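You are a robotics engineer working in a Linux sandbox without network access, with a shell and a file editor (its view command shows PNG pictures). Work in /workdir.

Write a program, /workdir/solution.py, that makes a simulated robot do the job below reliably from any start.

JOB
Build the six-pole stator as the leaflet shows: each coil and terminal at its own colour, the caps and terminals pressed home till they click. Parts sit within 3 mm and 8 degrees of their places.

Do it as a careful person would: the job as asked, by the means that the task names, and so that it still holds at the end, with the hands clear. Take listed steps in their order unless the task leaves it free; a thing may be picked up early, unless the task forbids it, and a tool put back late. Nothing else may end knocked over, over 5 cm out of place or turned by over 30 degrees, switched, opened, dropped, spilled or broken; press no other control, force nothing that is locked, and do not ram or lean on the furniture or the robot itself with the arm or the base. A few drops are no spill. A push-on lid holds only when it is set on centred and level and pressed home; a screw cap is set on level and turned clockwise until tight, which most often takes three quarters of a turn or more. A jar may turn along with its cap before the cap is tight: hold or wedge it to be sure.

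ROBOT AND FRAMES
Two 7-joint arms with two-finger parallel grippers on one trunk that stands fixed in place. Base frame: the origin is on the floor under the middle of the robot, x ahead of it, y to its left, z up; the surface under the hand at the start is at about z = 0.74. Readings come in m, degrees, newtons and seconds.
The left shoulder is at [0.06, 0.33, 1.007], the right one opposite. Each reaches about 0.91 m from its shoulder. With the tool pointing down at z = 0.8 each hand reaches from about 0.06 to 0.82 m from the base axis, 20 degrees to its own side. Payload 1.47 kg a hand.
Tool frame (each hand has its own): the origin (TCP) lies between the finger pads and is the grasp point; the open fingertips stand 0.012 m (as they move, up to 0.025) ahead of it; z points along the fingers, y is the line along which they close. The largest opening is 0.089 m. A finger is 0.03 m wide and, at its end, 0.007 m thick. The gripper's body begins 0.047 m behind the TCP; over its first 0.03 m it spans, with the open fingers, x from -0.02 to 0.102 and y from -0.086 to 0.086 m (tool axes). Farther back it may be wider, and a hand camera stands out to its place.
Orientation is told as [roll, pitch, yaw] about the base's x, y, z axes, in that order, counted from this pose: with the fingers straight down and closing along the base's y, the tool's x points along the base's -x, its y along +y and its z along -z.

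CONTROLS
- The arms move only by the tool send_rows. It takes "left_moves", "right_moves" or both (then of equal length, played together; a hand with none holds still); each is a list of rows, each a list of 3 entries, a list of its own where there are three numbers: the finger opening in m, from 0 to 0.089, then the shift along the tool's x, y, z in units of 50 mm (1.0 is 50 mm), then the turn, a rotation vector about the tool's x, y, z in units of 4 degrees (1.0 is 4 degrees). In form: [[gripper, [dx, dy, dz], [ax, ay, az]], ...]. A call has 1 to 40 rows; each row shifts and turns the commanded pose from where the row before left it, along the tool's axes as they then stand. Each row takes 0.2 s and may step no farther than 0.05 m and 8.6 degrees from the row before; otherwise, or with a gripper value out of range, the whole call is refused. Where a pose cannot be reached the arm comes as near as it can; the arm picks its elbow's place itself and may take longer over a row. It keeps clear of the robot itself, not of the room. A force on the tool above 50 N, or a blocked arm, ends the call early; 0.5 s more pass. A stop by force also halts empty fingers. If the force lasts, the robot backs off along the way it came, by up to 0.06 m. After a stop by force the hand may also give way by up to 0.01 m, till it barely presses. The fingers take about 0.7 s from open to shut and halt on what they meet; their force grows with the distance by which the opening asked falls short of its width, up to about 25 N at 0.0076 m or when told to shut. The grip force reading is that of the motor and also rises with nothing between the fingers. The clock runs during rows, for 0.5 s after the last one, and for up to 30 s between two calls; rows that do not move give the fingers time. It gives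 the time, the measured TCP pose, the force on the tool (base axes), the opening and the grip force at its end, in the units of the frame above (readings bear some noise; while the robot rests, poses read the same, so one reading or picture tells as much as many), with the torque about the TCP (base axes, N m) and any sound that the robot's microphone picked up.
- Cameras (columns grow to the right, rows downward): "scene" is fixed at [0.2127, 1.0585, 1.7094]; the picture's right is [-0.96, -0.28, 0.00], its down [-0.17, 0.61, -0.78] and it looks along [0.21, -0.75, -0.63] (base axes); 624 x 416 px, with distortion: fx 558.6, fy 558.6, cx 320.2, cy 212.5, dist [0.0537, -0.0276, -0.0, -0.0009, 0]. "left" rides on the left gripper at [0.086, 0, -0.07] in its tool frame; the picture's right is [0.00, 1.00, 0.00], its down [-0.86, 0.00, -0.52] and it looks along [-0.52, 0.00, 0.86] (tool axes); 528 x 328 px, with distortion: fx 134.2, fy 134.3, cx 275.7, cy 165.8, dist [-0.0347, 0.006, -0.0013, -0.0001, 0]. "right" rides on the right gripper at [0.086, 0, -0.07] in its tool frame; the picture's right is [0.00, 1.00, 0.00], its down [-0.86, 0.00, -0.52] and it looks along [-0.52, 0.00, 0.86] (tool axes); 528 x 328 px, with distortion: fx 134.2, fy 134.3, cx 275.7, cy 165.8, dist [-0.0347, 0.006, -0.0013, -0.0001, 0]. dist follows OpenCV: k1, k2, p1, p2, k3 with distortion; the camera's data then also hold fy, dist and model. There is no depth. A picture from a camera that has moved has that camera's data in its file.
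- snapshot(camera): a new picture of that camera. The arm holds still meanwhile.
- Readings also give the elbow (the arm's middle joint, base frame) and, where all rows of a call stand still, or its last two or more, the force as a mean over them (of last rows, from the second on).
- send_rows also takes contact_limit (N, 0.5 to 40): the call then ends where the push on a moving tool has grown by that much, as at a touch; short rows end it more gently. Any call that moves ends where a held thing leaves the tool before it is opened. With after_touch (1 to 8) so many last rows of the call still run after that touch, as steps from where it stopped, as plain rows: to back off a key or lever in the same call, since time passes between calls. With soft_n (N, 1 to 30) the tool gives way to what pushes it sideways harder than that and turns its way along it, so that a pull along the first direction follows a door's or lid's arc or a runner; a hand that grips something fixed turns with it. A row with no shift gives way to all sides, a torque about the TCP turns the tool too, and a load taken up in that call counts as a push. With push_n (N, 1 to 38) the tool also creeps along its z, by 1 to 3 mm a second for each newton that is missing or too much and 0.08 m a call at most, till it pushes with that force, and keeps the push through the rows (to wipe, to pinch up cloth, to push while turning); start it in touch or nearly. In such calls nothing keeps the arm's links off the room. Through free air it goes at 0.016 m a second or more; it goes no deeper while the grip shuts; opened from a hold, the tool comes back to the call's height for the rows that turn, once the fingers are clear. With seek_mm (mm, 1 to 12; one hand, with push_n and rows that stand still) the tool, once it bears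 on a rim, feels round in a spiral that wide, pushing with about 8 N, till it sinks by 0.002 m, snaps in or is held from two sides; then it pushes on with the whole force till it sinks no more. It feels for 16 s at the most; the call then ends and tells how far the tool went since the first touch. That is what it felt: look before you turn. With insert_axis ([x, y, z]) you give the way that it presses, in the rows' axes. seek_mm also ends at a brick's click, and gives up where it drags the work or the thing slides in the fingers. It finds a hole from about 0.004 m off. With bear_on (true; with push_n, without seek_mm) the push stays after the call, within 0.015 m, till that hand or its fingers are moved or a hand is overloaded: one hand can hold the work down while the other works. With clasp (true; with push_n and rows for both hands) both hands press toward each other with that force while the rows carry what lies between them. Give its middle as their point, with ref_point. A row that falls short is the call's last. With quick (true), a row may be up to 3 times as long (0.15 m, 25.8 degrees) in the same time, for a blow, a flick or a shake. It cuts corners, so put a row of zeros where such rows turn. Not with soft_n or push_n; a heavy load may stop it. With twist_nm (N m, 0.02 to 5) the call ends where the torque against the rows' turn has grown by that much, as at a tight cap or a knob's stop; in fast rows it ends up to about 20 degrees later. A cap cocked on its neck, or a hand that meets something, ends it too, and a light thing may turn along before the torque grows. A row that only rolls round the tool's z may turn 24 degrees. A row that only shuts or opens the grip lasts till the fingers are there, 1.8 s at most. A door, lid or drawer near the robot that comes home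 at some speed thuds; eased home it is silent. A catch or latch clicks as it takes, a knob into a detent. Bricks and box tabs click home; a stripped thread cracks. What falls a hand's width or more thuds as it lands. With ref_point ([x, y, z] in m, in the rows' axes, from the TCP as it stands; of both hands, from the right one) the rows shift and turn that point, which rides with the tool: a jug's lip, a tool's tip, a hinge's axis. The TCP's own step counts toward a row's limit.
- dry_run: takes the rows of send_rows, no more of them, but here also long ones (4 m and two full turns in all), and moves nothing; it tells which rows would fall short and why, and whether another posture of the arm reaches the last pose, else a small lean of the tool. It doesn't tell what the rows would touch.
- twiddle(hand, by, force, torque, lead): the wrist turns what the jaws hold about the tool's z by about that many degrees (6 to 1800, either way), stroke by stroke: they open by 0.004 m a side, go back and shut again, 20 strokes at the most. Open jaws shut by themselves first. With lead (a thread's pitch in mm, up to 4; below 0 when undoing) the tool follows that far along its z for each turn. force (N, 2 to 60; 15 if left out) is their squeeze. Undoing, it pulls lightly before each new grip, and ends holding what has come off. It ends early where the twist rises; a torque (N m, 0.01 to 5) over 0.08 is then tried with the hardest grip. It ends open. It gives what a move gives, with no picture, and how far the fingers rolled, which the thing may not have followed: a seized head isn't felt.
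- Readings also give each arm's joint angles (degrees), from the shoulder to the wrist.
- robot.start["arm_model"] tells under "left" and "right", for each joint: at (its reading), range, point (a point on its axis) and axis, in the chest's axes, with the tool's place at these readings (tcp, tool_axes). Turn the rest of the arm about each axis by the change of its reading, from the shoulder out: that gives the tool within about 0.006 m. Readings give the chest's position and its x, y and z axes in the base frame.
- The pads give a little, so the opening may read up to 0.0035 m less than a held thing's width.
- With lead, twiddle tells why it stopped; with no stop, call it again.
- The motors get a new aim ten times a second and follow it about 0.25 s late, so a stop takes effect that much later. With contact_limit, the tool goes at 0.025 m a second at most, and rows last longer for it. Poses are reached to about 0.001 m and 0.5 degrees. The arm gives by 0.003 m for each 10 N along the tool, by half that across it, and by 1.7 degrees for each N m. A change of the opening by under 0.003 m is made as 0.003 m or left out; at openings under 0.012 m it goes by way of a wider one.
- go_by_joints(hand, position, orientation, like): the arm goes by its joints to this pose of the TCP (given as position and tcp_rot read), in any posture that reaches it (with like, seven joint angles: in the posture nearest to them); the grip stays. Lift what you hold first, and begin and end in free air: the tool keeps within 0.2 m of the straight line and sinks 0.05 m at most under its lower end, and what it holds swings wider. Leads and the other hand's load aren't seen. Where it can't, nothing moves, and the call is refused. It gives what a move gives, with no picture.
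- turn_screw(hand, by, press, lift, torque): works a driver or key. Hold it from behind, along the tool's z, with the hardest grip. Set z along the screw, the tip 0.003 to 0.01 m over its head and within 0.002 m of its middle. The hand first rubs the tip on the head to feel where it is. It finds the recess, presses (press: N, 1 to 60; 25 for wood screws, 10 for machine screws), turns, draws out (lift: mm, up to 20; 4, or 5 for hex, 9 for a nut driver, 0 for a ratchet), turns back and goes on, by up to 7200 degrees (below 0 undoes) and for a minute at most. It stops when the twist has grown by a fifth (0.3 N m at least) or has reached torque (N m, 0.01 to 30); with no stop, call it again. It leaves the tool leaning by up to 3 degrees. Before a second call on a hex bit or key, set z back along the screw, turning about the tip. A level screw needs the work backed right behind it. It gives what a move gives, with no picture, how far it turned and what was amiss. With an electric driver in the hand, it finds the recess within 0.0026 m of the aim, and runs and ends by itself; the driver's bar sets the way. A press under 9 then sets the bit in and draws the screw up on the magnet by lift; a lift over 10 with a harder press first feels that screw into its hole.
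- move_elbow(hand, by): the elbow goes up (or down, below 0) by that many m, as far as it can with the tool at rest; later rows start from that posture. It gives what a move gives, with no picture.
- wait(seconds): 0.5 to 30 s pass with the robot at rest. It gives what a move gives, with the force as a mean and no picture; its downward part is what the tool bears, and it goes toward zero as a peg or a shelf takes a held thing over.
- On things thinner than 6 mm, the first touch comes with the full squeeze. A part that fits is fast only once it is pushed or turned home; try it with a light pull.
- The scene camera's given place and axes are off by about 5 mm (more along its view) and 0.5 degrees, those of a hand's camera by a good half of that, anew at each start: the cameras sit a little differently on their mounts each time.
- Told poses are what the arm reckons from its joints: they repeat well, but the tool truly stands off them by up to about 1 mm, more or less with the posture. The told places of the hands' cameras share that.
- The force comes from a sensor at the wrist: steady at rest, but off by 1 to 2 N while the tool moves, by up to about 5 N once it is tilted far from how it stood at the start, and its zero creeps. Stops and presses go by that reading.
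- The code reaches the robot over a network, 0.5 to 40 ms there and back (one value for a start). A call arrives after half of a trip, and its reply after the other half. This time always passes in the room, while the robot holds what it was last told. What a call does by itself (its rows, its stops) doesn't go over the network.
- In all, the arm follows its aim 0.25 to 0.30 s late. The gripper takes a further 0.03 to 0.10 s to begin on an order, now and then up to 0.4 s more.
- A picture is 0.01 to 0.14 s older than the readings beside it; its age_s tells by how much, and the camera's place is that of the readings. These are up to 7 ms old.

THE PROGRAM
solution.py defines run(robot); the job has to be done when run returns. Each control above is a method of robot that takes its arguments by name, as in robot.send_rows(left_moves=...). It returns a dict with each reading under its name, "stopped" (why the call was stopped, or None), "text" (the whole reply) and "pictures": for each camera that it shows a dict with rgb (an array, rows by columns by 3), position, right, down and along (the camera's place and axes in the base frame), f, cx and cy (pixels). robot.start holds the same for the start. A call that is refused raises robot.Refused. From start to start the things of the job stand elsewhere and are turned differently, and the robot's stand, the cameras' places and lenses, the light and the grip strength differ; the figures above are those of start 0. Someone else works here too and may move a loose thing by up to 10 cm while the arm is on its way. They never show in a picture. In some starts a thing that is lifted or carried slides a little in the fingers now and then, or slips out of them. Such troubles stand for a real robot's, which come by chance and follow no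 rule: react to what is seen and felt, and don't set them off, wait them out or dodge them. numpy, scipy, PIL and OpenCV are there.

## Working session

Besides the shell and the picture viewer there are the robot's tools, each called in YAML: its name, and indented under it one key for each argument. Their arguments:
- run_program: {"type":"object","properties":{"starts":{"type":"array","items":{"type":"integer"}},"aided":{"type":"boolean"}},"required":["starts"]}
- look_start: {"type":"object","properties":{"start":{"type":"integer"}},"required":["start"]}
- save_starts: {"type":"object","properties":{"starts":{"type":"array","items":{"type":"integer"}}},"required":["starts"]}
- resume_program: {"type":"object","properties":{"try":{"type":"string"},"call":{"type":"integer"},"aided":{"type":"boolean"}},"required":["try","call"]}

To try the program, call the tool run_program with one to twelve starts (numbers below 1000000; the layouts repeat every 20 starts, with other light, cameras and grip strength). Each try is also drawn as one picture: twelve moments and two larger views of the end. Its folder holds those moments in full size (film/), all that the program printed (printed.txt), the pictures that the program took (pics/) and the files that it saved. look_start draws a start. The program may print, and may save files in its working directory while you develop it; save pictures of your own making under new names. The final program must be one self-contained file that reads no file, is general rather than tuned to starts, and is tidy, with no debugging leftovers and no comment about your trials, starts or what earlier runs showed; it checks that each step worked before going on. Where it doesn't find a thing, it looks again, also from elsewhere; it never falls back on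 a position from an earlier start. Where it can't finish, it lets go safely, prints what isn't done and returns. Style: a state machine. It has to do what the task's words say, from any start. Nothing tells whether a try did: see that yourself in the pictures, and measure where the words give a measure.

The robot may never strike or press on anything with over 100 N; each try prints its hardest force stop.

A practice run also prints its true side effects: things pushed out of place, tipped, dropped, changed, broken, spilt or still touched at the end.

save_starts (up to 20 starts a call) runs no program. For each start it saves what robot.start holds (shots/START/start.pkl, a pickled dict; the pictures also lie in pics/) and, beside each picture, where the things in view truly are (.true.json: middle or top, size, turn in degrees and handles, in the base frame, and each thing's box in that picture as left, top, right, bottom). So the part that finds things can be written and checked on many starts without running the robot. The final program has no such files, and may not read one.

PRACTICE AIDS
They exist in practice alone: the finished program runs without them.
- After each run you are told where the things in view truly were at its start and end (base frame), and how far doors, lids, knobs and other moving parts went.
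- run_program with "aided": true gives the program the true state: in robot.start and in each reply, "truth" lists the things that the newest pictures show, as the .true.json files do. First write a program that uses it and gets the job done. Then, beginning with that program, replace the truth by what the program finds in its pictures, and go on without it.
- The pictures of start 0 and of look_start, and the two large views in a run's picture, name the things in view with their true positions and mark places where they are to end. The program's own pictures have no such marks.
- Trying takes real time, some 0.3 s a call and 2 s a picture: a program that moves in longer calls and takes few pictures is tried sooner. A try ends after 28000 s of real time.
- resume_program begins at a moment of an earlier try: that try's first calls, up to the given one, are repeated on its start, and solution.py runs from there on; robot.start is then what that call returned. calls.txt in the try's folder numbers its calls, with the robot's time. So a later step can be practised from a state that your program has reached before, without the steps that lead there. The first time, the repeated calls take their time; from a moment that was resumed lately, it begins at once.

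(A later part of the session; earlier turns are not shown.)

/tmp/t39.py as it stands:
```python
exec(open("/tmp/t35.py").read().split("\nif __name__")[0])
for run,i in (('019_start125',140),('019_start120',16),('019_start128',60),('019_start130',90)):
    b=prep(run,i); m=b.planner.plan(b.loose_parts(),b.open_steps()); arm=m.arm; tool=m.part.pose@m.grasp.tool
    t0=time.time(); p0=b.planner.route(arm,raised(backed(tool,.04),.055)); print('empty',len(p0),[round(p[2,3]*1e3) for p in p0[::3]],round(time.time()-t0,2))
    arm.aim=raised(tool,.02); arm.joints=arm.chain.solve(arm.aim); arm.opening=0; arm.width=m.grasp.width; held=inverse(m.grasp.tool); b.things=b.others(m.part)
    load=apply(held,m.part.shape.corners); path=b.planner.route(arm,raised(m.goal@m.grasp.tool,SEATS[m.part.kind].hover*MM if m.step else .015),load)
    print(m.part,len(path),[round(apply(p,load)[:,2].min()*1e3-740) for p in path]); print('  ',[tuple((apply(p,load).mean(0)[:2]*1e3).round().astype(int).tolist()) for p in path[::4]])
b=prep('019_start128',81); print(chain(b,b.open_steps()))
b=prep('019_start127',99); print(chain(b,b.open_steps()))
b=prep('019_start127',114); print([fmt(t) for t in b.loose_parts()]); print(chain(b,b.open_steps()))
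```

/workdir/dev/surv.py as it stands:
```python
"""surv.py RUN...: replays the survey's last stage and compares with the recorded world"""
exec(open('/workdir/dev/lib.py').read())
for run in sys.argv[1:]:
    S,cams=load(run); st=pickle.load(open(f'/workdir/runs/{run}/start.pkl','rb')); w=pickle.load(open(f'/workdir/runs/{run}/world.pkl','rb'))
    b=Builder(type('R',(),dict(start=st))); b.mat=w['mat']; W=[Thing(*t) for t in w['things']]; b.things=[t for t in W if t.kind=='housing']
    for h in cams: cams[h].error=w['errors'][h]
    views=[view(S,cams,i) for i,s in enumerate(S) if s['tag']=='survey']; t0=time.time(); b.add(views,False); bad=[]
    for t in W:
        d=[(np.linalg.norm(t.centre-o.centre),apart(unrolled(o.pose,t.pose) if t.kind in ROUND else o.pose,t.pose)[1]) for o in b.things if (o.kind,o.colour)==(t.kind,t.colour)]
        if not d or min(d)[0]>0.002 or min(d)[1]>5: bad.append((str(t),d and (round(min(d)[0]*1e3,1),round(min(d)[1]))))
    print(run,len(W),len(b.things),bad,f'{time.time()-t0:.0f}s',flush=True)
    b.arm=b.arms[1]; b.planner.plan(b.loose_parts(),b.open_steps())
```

```bash
cd /workdir; cat src/d_sight.py src/e_find.py
```

```text
# ------------------------------------------------------------------ seeing

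class Thing:
    """Something on the mat: its kind, colour, form and pose. One that may lie anyhow keeps the views that show it."""

    def __init__(self, kind, colour, pose):
        self.kind, self.colour, self.pose, self.views = kind, colour, pose, []
        self.shape = shape_of(kind, colour)

    @property
    def centre(self):
        return apply(self.pose, self.shape.centre)

    def __str__(self):
        return f'{self.colour} {self.kind}'.strip()


@functools.lru_cache(maxsize=None)
def shape_of(kind, colour):
    maker = {'housing': housing_shape, 'coil': coil_shape, 'wedge': wedge_shape, 'ring': ring_shape, 'cap': cap_shape,
             'terminal': terminal_shape, 'block': block_shape, 'leaflet': leaflet_shape}[kind]
    return maker(colour) if colour else maker()


def nudge(change):
    """The pose for a small change: three shifts and a rotation vector."""
    return shift(*change[:3]) @ spin(change[3:])


def camera_pose(picture):
    pose = shift(*picture['position'])
    pose[:3, :3] = Rotation.from_matrix(np.c_[picture['right'], picture['down'], picture['along']]).as_matrix()
    return pose


class Camera:
    """A hand's camera: its lens, its told mount, and the error of that mount once it is measured."""

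    def __init__(self, picture, tool):
        self.focal = np.array([picture['f'], picture.get('fy', picture['f'])])
        self.middle = np.array([picture['cx'], picture['cy']])
        self.lens = np.array(picture.get('dist', np.zeros(5)), float)
        self.height, self.width = picture['rgb'].shape[:2]
        self.mount, self.error = inverse(tool) @ camera_pose(picture), np.zeros(6)
        target = (np.mgrid[:self.height, :self.width][::-1].reshape(2, -1).T - self.middle) / self.focal
        flat = target
        for _ in range(12):
            flat = flat + target - self.distort(flat)
        self.rays = unit(np.insert(flat, 2, 1, axis=1))
        self.field = np.abs(flat).max(0)
        self.mat = self.mat_colour(picture['rgb'])

    @staticmethod
    def mat_colour(rgb):
        """The logarithm of the mat's colour: it is the bluest large area in sight."""
        logs = np.log(cv2.blur(rgb, (5, 5))[::3, ::3].reshape(-1, 3) + 6.0)
        blueness = logs[:, 2] - logs[:, 0]
        return np.median(logs[blueness > np.percentile(blueness, 95) - 0.15], axis=0)

    def suits(self, rgb):
        """For each colour, how well each pixel suits it, from 0 to 1."""
        red, green, blue = np.log(rgb.reshape(-1, 3).T + 6) - self.mat[:, None].astype(np.float32)
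        redness, blueness, brightness, suits = red - green, blue - green, (red + green + blue) / 3, []
        for (x0, y0), (x1, y1), radius, darkest, brightest in COLOURS.values():
            x, y, dx, dy = redness - x0, blueness - y0, x1 - x0, y1 - y0
            share = np.clip((x * dx + y * dy) / (dx * dx + dy * dy), 0, 1)
            off = ((x - share * dx) ** 2 + (y - share * dy) ** 2) / radius ** 2
            off += (brightness - np.clip(brightness, darkest, brightest)) ** 2 / 0.15 ** 2
            suits.append(1 / (1 + off * off * off))
        return np.array(suits)

    def distort(self, flat):
        k1, k2, p1, p2, k3 = self.lens
        x, y = flat[..., 0], flat[..., 1]
        r2 = x * x + y * y
        gain = 1 + r2 * (k1 + r2 * (k2 + r2 * k3)) + 2 * p1 * y + 2 * p2 * x
        return np.stack([x * gain + p2 * r2, y * gain + p1 * r2], -1)

    def pixels(self, points):
        """Column and row of points given in the camera's frame."""
        flat = points[..., :2] / np.maximum(points[..., 2:], 1e-4)
        return self.distort(np.clip(flat, -1.1 * self.field, 1.1 * self.field)) * self.focal + self.middle

    def cells(self, points):
        """The numbers of the pixels that show the points; the picture's rim stands for all outside it."""
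        pixels = np.clip(self.pixels(points) + 0.5, 0, (self.width - 1, self.height - 1)).astype(int)
        return pixels[..., 1] * self.width + pixels[..., 0]


class View:
    """One picture, with how well each pixel suits each colour."""

    def __init__(self, camera, picture, opening):
        self.camera, self.told, self.slack = camera, camera_pose(picture), np.zeros(6)
        self.tool = self.told @ inverse(camera.mount)
        self.rgb = picture['rgb'].astype(np.float32)
        suits = camera.suits(self.rgb)
        self.rewards = (1.25 * suits - 0.25 - 0.75 * suits[0] * (1 - suits)).astype(np.float16)
        self.drawings, self.screens = {}, None
        cells, _, _ = self.draw(hand_shape(round(opening / MM)), self.tool)
        covered = np.pad(np.zeros((camera.height - 2, camera.width - 2), np.uint8), 1, constant_values=1)
        covered.flat[cells] = 1
        self.covered = cv2.dilate(covered, np.ones((5, 5), np.uint8)).ravel() > 0
        self.hide_behind([])

    @property
    def pose(self):
        return self.told @ nudge(self.camera.error + self.slack)

    def draw(self, shape, pose):
        """The pixels that a form covers, with its depth and colour there."""
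        seen = inverse(self.pose) @ pose
        cells = within_ball(self.camera.rays, apply(seen, shape.centre), shape.radius)
        depths, colours = shape.entry(inverse(seen)[:3, 3], self.camera.rays[cells] @ seen[:3, :3])
        hit = np.isfinite(depths)
        return cells[hit], depths[hit].astype(np.float32), colours[hit].astype(np.uint8)

    def hide_behind(self, things):
        """From now on, what lies behind these things or behind the hand doesn't count, nor do the colours that they explain."""
        poses = [thing.pose for thing in things]
        if self.screens is not None and len(poses) == len(self.screens) and all(a is b for a, b in zip(poses, self.screens)):
            return
        self.screens, depth = poses, np.full(len(self.covered), 9, np.float32)
        self.explained = np.zeros(len(depth), np.float32)
        for thing in things:
            if thing not in self.drawings or self.drawings[thing][0] is not thing.pose:
                self.drawings[thing] = (thing.pose, *self.draw(thing.shape, thing.pose))
            _, cells, depths, colours = self.drawings[thing]
            front = depths < depth[cells]
            depth[cells[front]] = depths[front]
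            self.explained[cells[front]] = 0.85 * np.maximum(self.rewards[colours[front], cells[front]], 0)
        self.depth = cv2.erode(depth.reshape(self.rgb.shape[:2]), np.ones((3, 3), np.uint8)).ravel() + 3 * MM
        self.depth[self.covered] = 0

    def rewards_of(self, shape, poses, every):
        """For each pose and each patch of the form's surface: its reward and its visible area, in pixels."""
        seen = inverse(self.pose) @ poses
        turns = seen[:, :3, :3].transpose(0, 2, 1)
        points, normals = shape.points[::every] @ turns + seen[:, None, :3, 3], shape.normals[::every] @ turns
        cells, distances = self.camera.cells(points), np.sqrt(np.einsum('...i,...i', points, points))
        facing = np.maximum(-np.einsum('...i,...i', points, normals), 0) * (distances < self.depth[cells])
        areas = facing / distances ** 3 * (shape.patch * every * self.camera.focal[0] ** 2)
        return areas * (self.rewards[shape.paint[::every], cells] - self.explained[cells]), areas

    def edges(self, thing, reach):
        """Finds a thing's edges within `reach` pixels of where its pose puts them.

        Gives the edge points in the camera's frame, how far each lies from the edge found (pixels),
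        how that changes as the point moves, and a weight.
        """
        seen = inverse(self.pose) @ thing.pose
        shown = thing.shape.edges_seen_from(inverse(seen)[:3, 3])
        points = apply(seen, thing.shape.edge_points[shown])
        pixels = self.camera.pixels(points)
        ways = self.camera.pixels(points + MM * thing.shape.edge_ways[shown] @ seen[:3, :3].T) - pixels
        lengths = np.linalg.norm(ways, axis=1)
        good = (np.linalg.norm(points, axis=1) < self.depth[self.camera.cells(points)]) & (lengths > 0.2)
        points, pixels, ways, lengths = points[good], pixels[good], unit(ways[good]), lengths[good]
        if len(points) == 0:
            return points, lengths, points, lengths
        across, steps = ways[:, ::-1] * (-1, 1), np.arange(-reach - 0.75, reach + 0.76, 0.25)
        lines = [(pixels + side * ways)[:, None] + steps[:, None] * across[:, None] for side in (-0.5, 0.5)]
        profile = sum(cv2.remap(self.rgb, line.astype(np.float32), None, cv2.INTER_CUBIC) for line in lines) / 2
        slope, steps = np.linalg.norm(profile[:, 4:] - profile[:, :-4], axis=2), steps[3:-3]
        peaks = np.where((slope[:, 1:-1] >= slope[:, :-2]) & (slope[:, 1:-1] > slope[:, 2:]), slope[:, 1:-1], 0)
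        best, rows = (peaks * np.exp(-0.5 * (steps / (0.6 * reach)) ** 2)).argmax(1), np.arange(len(points))
        before, peak, after = (slope[rows, best + i] for i in range(3))
        found = steps[best] + 0.125 * (before - after) / np.minimum(before - 2 * peak + after, -1e-6)
        weights = np.clip((peaks[rows, best] - 8) / 25, 0, 1) * np.sqrt(np.minimum(lengths, 1))
        rates = np.stack([((self.camera.pixels(points + step) - pixels) * across).sum(1) for step in np.eye(3) * 1e-5], 1) / 1e-5
        return points, -np.where(weights > 0, found, 0), rates, weights


def freedom(shifts, turns):
    """How far a pose may be off along and about each axis, from mm and degrees."""
    return np.r_[np.array(shifts) * MM, np.radians(turns)]


def likeness(views, shape, poses, every=1):
    """The summed reward of each pose, and the area that it is summed over."""
    return sum(np.sum(view.rewards_of(shape, np.array(poses), every), axis=2) for view in views)


def climb(views, shape, pose, spread, every=1, frame=np.eye(4)):
    """The pose nearby whose colours suit the pictures best. `spread` holds along and about the frame's axes."""
    random, scale = np.random.default_rng(0), 1.0
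    while scale > 0.12:
        changes = random.normal(size=(10, 6)) * spread * scale
        changes = np.r_[np.zeros((1, 6)), changes, -changes]
        centre, moves = apply(pose, shape.centre), np.tile(np.eye(4), (len(changes), 1, 1))
        moves[:, :3, :3] = Rotation.from_rotvec(changes[:, 3:] @ frame[:3, :3].T).as_matrix()
        moves[:, :3, 3] = centre - moves[:, :3, :3] @ centre + changes[:, :3] @ frame[:3, :3].T
        rewards, areas = likeness(views, shape, moves @ pose, every)
        pose = moves[rewards.argmax()] @ pose
        scale *= 0.9 if rewards.max() - rewards[0] > 0.02 * areas[0] else 0.5
    return pose


def adjust(views, loose, others=(), reaches=(2.5, 2, 1.5, 1.2), mounts=False):
    """Moves things till their edges lie on those in the pictures.

    `loose` lists (thing, frame, freedom): each thing moves along and about its frame's axes, about as far as
    its freedom says. With `mounts`, the camera of the views is corrected too. Tells what share of each
    thing's edges was found.
    """
    size = 6 * (len(loose) + len(views) + 1)
    slack = freedom([0.4] * 3, [0.08] * 3) * (1 if len(views) > 1 else 1e-3)
    mount = freedom([3] * 3, [0.3] * 3) * (1 if mounts else 1e-4)
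    prior = np.concatenate([spread for _, _, spread in loose] + [slack] * len(views) + [mount]) ** -2.0
    starts, state, camera = [thing.pose for thing, _, _ in loose], np.zeros(size), views[0].camera
    error = camera.error
    for view in views:
        view.slack = np.zeros(6)
    for reach in reaches:
        blocks, misses, weights, owners = [], [], [], []
        for v, view in enumerate(views):
            for t, (thing, frame, _) in enumerate(loose):
                view.hide_behind([other for other in [*others, *(entry[0] for entry in loose)] if other is not thing])
                points, miss, rates, weight = view.edges(thing, reach)
                local = inverse(frame) @ view.pose
                local_rates = rates @ local[:3, :3].T
                block = np.zeros((len(points), size // 6, 6))
                block[:, t] = np.c_[local_rates, np.cross(apply(local, points), local_rates)]
                block[:, len(loose) + v] = block[:, -1] = -np.c_[rates, np.cross(points, rates)]
                blocks.append(block.reshape(-1, size))
                misses.append(miss), weights.append(weight), owners.append(np.full(len(miss), t))
        jacobian, miss, weight, owner = (np.concatenate(rows) for rows in (blocks, misses, weights, owners))
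        step = np.zeros(size)
        for _ in range(6):
            weighted = jacobian.T * (weight / (1 + ((miss + jacobian @ step) / (0.25 * reach)) ** 2) / 0.6 ** 2)
            step = -np.linalg.solve(weighted @ jacobian + np.diag(prior), weighted @ miss + prior * state)
        state += step
        changes = state.reshape(-1, 6)
        for (thing, frame, _), start, change in zip(loose, starts, changes):
            thing.pose = frame @ nudge(change) @ inverse(frame) @ start
        for view, change in zip(views, changes[len(loose):]):
            view.slack = change.copy()
        camera.error = error + changes[-1]
    found = (np.abs(miss + jacobian @ step) < 0.5) & (weight > 0.1)
    return [found[owner == t].sum() / max((owner == t).sum(), 10) for t in range(len(loose))]


def best_fit(views, thing, poses, frame, spread, others, reaches=(2.5, 2, 1.5, 1.2)):
    """Fits the thing's edges from each of the poses and keeps the best. Tells what share of them was found."""
    results = []
    for pose in poses:
        thing.pose = pose
        results.append((adjust(views, [(thing, frame, spread)], others, reaches)[0], thing.pose))
    share, thing.pose = max(results, key=lambda result: result[0])
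    return share


# ------------------------------------------------------------------ finding things

BENCH = ((0.16, -0.72), (0.98, 0.72))
ROUND = ('cap', 'terminal')
FIXTURES = ('housing', 'leaflet', 'block')
UPRIGHT, LYING, IN_BLOCK = np.eye(4), turn('y', 90), shift(z=5.6 * MM)


def rolls(*angles):
    return [turn('z', angle) for angle in angles]


# For each kind: a point on it (mm) with the colour that shows there (its own, if none is given), the ways it
# usually rests, the other ways it may lie after a fall, and the turns after which it looks much the same.
Looks = namedtuple('Looks', 'key colour usual fallen mixups')
LOOKS = {
    'housing': Looks((0, 75, 51), 'yellow', [UPRIGHT], [], rolls(180)),
    'leaflet': Looks((20, 0, 38), 'white', [UPRIGHT], [], []),
    'ring': Looks((-52.9, 0, 13), 'green', [UPRIGHT], [], []),
    'block': Looks((0, 20, 17), 'wood', [UPRIGHT], [], []),
    'coil': Looks((0, 0, 62), '', [UPRIGHT], [LYING @ roll for roll in rolls(0, 42, 90, 180, 270, 318)], rolls(90, 180, 270)),
    'wedge': Looks((0, 0, 35), 'cream', [UPRIGHT], [LYING @ roll for roll in rolls(0, 120, 240)], rolls(60, 120, 180, 240, 300)),
    'terminal': Looks((0, 0, 22), '', [LYING, IN_BLOCK], [], [shift(z=44 * MM) @ turn('x', 180)]),
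    'cap': Looks((0, 0, 8), 'white', [UPRIGHT], [LYING, turn('y', 180)], []),
}
ANY_ATTITUDE = [spin(vector) for vector in Rotation.random(900, random_state=0).as_rotvec()]


def is_upright(pose):
    return pose[2, 2] > 0.96


def is_square(pose):
    """Whether it stands or lies exactly level, as on the bare mat."""
    return min(abs(pose[2, 2]), np.linalg.norm(pose[2, :2])) < 0.002


def resting(shape, attitude):
    return shift(z=TABLE + max(0, -apply(attitude, shape.corners)[:, 2].min())) @ attitude


def votes_for(views, colour, heights, area):
    """A grid of points at some heights, and how well the pictures agree on a colour at each."""
    grid = np.stack(np.meshgrid(*(np.arange(low, high, 4 * MM) for low, high in zip(*area)), heights), -1)
    total, weight = np.zeros(grid.shape[:3]), np.full(grid.shape[:3], 3.0)
    for view in views:
        points = apply(inverse(view.pose), grid)
        cells, distances = view.camera.cells(points), np.linalg.norm(points, axis=-1)
        share = (distances < view.depth[cells]) / distances ** 2
        total += share * (view.rewards[list(COLOURS).index(colour), cells] - view.explained[cells])
        weight += share
    return grid, ndimage.gaussian_filter(total / weight, (0.8, 0.8, 0.4))


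def find_mat(views):
    """The lowest and highest x and y of the mat."""
    for view in views:
        view.hide_behind([])
    grid, votes = votes_for(views, 'mat', [TABLE], BENCH)
    return np.percentile(grid[ndimage.binary_opening(votes > 0.15, np.ones((7, 7, 1)))][:, :2], (0, 100), axis=0)


def spots_of(views, colour, heights, area, known):
    """Where a colour shows at some heights, outside the known things; the clearest places first."""
    grid, votes = votes_for(views, colour, heights, area)
    peaks = (votes == ndimage.maximum_filter(votes, (7, 7, 3))) & (votes > 0.05)
    spots = grid[peaks][np.argsort(-votes[peaks])]
    for thing in known:
        spots = spots[thing.shape.gap(apply(inverse(thing.pose), spots)) > (0.02 if thing.kind == 'leaflet' else 0)]
    return spots


def quality(views, thing):
    """How well the pictures bear the thing out: up to 1, and about -1 where they show the bare mat there.

    Each of its colours counts, small patches too. Also tells over how many pixels it shows.
    """
    shape = thing.shape
    rewards, areas = np.sum([view.rewards_of(shape, thing.pose[None], 1) for view in views], axis=0)[:, 0]
    rewards, areas = np.bincount(shape.paint, rewards), np.bincount(shape.paint, areas)
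    return np.sqrt(areas) @ (rewards / (areas + 8)) / (np.sqrt(areas).sum() + 1e-9), areas.sum()


def merit_of(views, thing):
    """Its quality and area; less quality where the pictures suit it all around, as on a bare table of its colour."""
    step = 0.6 * thing.shape.radius + 0.015
    rewards, areas = likeness(views, thing.shape, [shift(*way) @ thing.pose for way in disc(step, count=8)], 5)
    around = max(0, np.percentile(rewards / (areas + 15), 65) + 0.15)
    return np.subtract(quality(views, thing), (0 if thing.kind in ('housing', 'leaflet') else around, 0))


def settle(views, thing, poses, spread):
    """Tries the thing in the poses, and moves it to the best place near the three best of them that differ."""
    shape, starts = thing.shape, []
    every = max(1, len(shape.points) // 300)
    rewards, areas = likeness(views, shape, poses, every)
    for i in np.argsort(-rewards):
        if len(starts) < 3 and all(apart(poses[i], start)[1] > 50 for start in starts):
            starts.append(poses[i])
    if (rewards / (areas + 15)).max() > -0.35:
        starts = [climb(views, shape, start, spread, every=every) for start in starts]
    thing.pose = starts[likeness(views, shape, starts)[0].argmax()]


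def distance_to(thing, others):
    """How near the thing comes to the others."""
    points = apply(thing.pose, thing.shape.points)
    return min((other.shape.gap(apply(inverse(other.pose), points)).min() for other in others), default=np.inf)


def overlap(one, other):
    if np.linalg.norm(one.centre - other.centre) > one.shape.radius + other.shape.radius:
        return False
    for a, b in ((one, other), (other, one)):
        inner = (a.shape.points - 3.5 * MM * a.shape.normals)[::5]
        if (b.shape.gap(apply(inverse(b.pose) @ a.pose, inner)) < -2.1 * MM).mean() > 0.06:
            return True
    return False


def has_room(guess, things):
    """Whether it can rest there among the things. Only a standing terminal reaches into one, the block."""
    holders = ['block'] if guess.kind == 'terminal' and is_upright(guess.pose) and is_square(guess.pose) else []
    foot = apply(guess.pose, guess.shape.corners)[:, 2].min() - TABLE
    borne = foot < 6 * MM or distance_to(guess, things) < 5 * MM
    return foot > -6 * MM and borne and [thing.kind for thing in things if overlap(guess, thing)] == holders


def candidates(views, kind, colour, count, known, area, fallen):
    """Yields sets of poses in which such a thing may be, each with how far it may be off them.

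    A part that has fallen may also lie anyhow on the other things.
    """
    looks, shape = LOOKS[kind], shape_of(kind, colour)
    key, slack = np.array(looks.key) * MM, max(4, 80 * shape.radius)
    for attitude in looks.usual + (looks.fallen if fallen else []):
        rest = resting(shape, attitude)
        place = apply(rest, key)
        angles = [0] if kind in ROUND and abs(rest[2, 2]) > 0.5 else range(-75, 76, 15) if kind == 'leaflet' else range(0, 360, 15)
        for spot in spots_of(views, looks.colour or colour, [place[2]], area, known)[:6 + 3 * count]:
            yield [shift(*spot) @ roll @ shift(*-place) @ rest for roll in rolls(*angles)], freedom([slack, slack, 0], [0, 0, 12])
    if fallen and kind not in FIXTURES:
        for spot in spots_of(views, looks.colour or colour, TABLE + np.arange(6, 125, 8) * MM, area, known)[:5 + count]:
            for attitudes in ([roll @ attitude for attitude in looks.usual + looks.fallen for roll in rolls(*range(0, 360, 15))], ANY_ATTITUDE):
                yield [shift(*spot) @ attitude @ shift(*-key) for attitude in attitudes], freedom([4] * 3, [9] * 3)


def find(views, wanted, known, area, fallen=False):
    """Looks for the wanted things, given as (kind, colour), among the known ones. Gives those found."""
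    wanted, found = list(wanted), []
    for kind in LOOKS:
        guesses = []
        for colour in sorted({colour for name, colour in wanted if name == kind}):
            for view in views:
                view.hide_behind([*known, *found])
            for poses, spread in candidates(views, kind, colour, wanted.count((kind, colour)), [*known, *found], area, fallen):
                guess = Thing(kind, colour, None)
                settle(views, guess, poses, spread)
                merit, pixels = merit_of(views, guess)
                merit -= 0 if is_square(guess.pose) else 0.1
                guesses.append((merit * pixels ** (0.25 if fallen else 0), merit, guess))
        for _, merit, guess in sorted(guesses, key=lambda entry: -entry[0]):
            if merit > 0.15 and (kind, guess.colour) in wanted and has_room(guess, [*known, *found]):
                wanted.remove((kind, guess.colour))
                found.append(guess)
                log('    found', fmt(guess), merit)
    return found


def fit_ring(views, ring, frame, spread, others):
    """Its tracks all look alike, so the fit starts from several places and turns. Tells the share of edges found."""
    places, turns = [shift(), *(shift(*way) for way in disc(2.7 * MM, count=6))], rolls(0, -2, 2, -4.5, 4.5)
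    for changes in (places, turns, places):
        share = best_fit(views, ring, [ring.pose @ change for change in changes], frame, spread, others)
    return share


def lookalikes(thing):
    """Its pose, and others in which it would look much the same. A cap looks alike from all sides."""
    looks, middle = LOOKS[thing.kind], thing.shape.centre
    if thing.kind == 'cap' and (thing.views or not is_upright(thing.pose)):
        attitudes = [UPRIGHT, turn('y', 180), *(roll @ LYING for roll in rolls(*range(0, 360, 45)))]
        return [thing.pose] + [shift(*thing.centre) @ attitude @ shift(*-middle) for attitude in attitudes]
    return [thing.pose] + [thing.pose @ change for change in looks.mixups if thing.kind not in ROUND or not is_upright(thing.pose)]


def refine(views, thing, others, spread):
    """Fits a resting thing's edges to the pictures, either way round. Tells what share of them was found."""
    if thing.kind == 'leaflet':
        return 1.0
    frame, results = shift(*thing.centre), []
    for start in lookalikes(thing):
        for view in views:
            view.hide_behind(others)
        thing.pose = climb(views, thing.shape, start, np.minimum(spread, freedom([4, 4, 2], [5, 5, 12])),
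                           every=max(1, len(thing.shape.points) // 600))
        if thing.kind == 'ring':
            share = fit_ring(views, thing, frame, spread, others)
        else:
            share = adjust(views, [(thing, frame, spread)], others)[0]
        score = share + (0.3 if thing.kind == 'coil' else 1) * quality(views, thing)[0] + 0.03 * is_upright(thing.pose)
        results.append((score, share, thing.pose))
    log('    refined', [(round(float(r[0]), 2), round(float(r[1]), 2)) for r in results])
    _, share, thing.pose = max(results, key=lambda result: result[0])
    return share
```

```bash
cd /workdir; sed -i 's/load=apply(held/ld=apply(held/; s/ else .015),load)/ else .015),ld)/; s/apply(p,load)/apply(p,ld)/g' /tmp/t39.py; time python3 /tmp/t39.py; time python3 dev/surv.py 019_start120 2>&1 | tail -5
```

```text
empty 47 [1035, 1022, 1009, 996, 983, 971, 958, 945, 932, 919, 906, 893, 881, 875, 864, 852] 0.02
red terminal 49 [22, 22, 22, 21, 31, 33, 33, 34, 34, 35, 35, 35, 36, 40, 44, 44, 43, 46, 49, 52, 55, 57, 59, 61, 60, 60, 60, 60, 60, 59, 68, 83, 99, 113, 113, 114, 115, 115, 115, 115, 115, 115, 115, 115, 113, 105, 105, 105, 97]
   [(294, -107), (305, -106), (315, -104), (327, -102), (339, -98), (353, -92), (367, -85), (382, -75), (395, -64), (407, -50), (416, -35), (422, -19), (424, -8)]
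019_start120 22 22 [('leaflet', (np.float64(5.4), 0)), ('block', (np.float64(0.0), 180))] 28sTraceback (most recent call last):
  File "/tmp/t39.py", line 3, in <module>
    b=prep(run,i); m=b.planner.plan(b.loose_parts(),b.open_steps()); arm=m.arm; tool=m.part.pose@m.grasp.tool
  File "<string>", line 16, in prep
AttributeError: 'NoneType' object has no attribute 'centre'

real	0m1.142s
user	0m1.178s
sys	0m0.226s

real	0m29.210s
user	0m37.951s
sys	0m0.377s
```

```bash
cd /workdir; sed -i "s/('019_start120',16)/('019_start120',24)/" /tmp/t39.py; time python3 /tmp/t39.py
```

```text
empty 47 [1035, 1022, 1009, 996, 983, 971, 958, 945, 932, 919, 906, 893, 881, 875, 864, 852] 0.02
red terminal 49 [22, 22, 22, 21, 31, 33, 33, 34, 34, 35, 35, 35, 36, 40, 44, 44, 43, 46, 49, 52, 55, 57, 59, 61, 60, 60, 60, 60, 60, 59, 68, 83, 99, 113, 113, 114, 115, 115, 115, 115, 115, 115, 115, 115, 113, 105, 105, 105, 97]
   [(294, -107), (305, -106), (315, -104), (327, -102), (339, -98), (353, -92), (367, -85), (382, -75), (395, -64), (407, -50), (416, -35), (422, -19), (424, -8)]
empty 26 [1021, 1008, 995, 983, 970, 957, 945, 932, 919] 0.02
yellow coil 26 [66, 105, 104, 104, 104, 104, 104, 105, 105, 106, 106, 107, 107, 106, 98, 97, 75, 68, 67, 67, 67, 65, 16, 16, 17, 15]
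   [(700, 16), (639, 13), (584, 10), (536, 10), (494, 14), (457, 24), (423, 39)]
empty 14 [1084, 1042, 1000, 959, 917] 0.01
wedge 38 [20, 20, 20, 20, 20, 20, 20, 20, 20, 20, 20, 20, 20, 20, 20, 20, 20, 20, 20, 20, 20, 20, 20, 20, 20, 20, 20, 88, 107, 107, 107, 107, 107, 107, 107, 107, 107, 81]
   [(367, 282), (370, 247), (373, 212), (376, 177), (379, 142), (381, 107), (384, 72), (388, 37), (391, 1), (394, -34)]
empty 15 [1009, 976, 943, 910, 877] 0.02
cap 14 [20, 20, 20, 20, 22, 28, 28, 62, 96, 99, 107, 107, 107, 99]
   [(638, -213), (624, -118), (610, -24), (596, 71)]
weL w8 z61 59>30 up c6.4 | weL w8 z62 0>0 SEAT c0.3  (0s)
teR w37 z18 10>0 ly c9.7 | teR w14 z21 60>30 SEAT c4.6  (2s)
['yellow terminal    274.8  -349.0   7.0 yaw  -18.0 tilt  90.0', 'green terminal     381.4  -200.5   7.0 yaw -180.0 tilt  90.0', 'red terminal       286.0  -176.4  17.7 yaw  177.1 tilt 107.5']
teR w14 z16 30>30 ly c4.8 | NONE  (3s)
real	0m16.111s
user	0m15.854s
sys	0m0.303s
```

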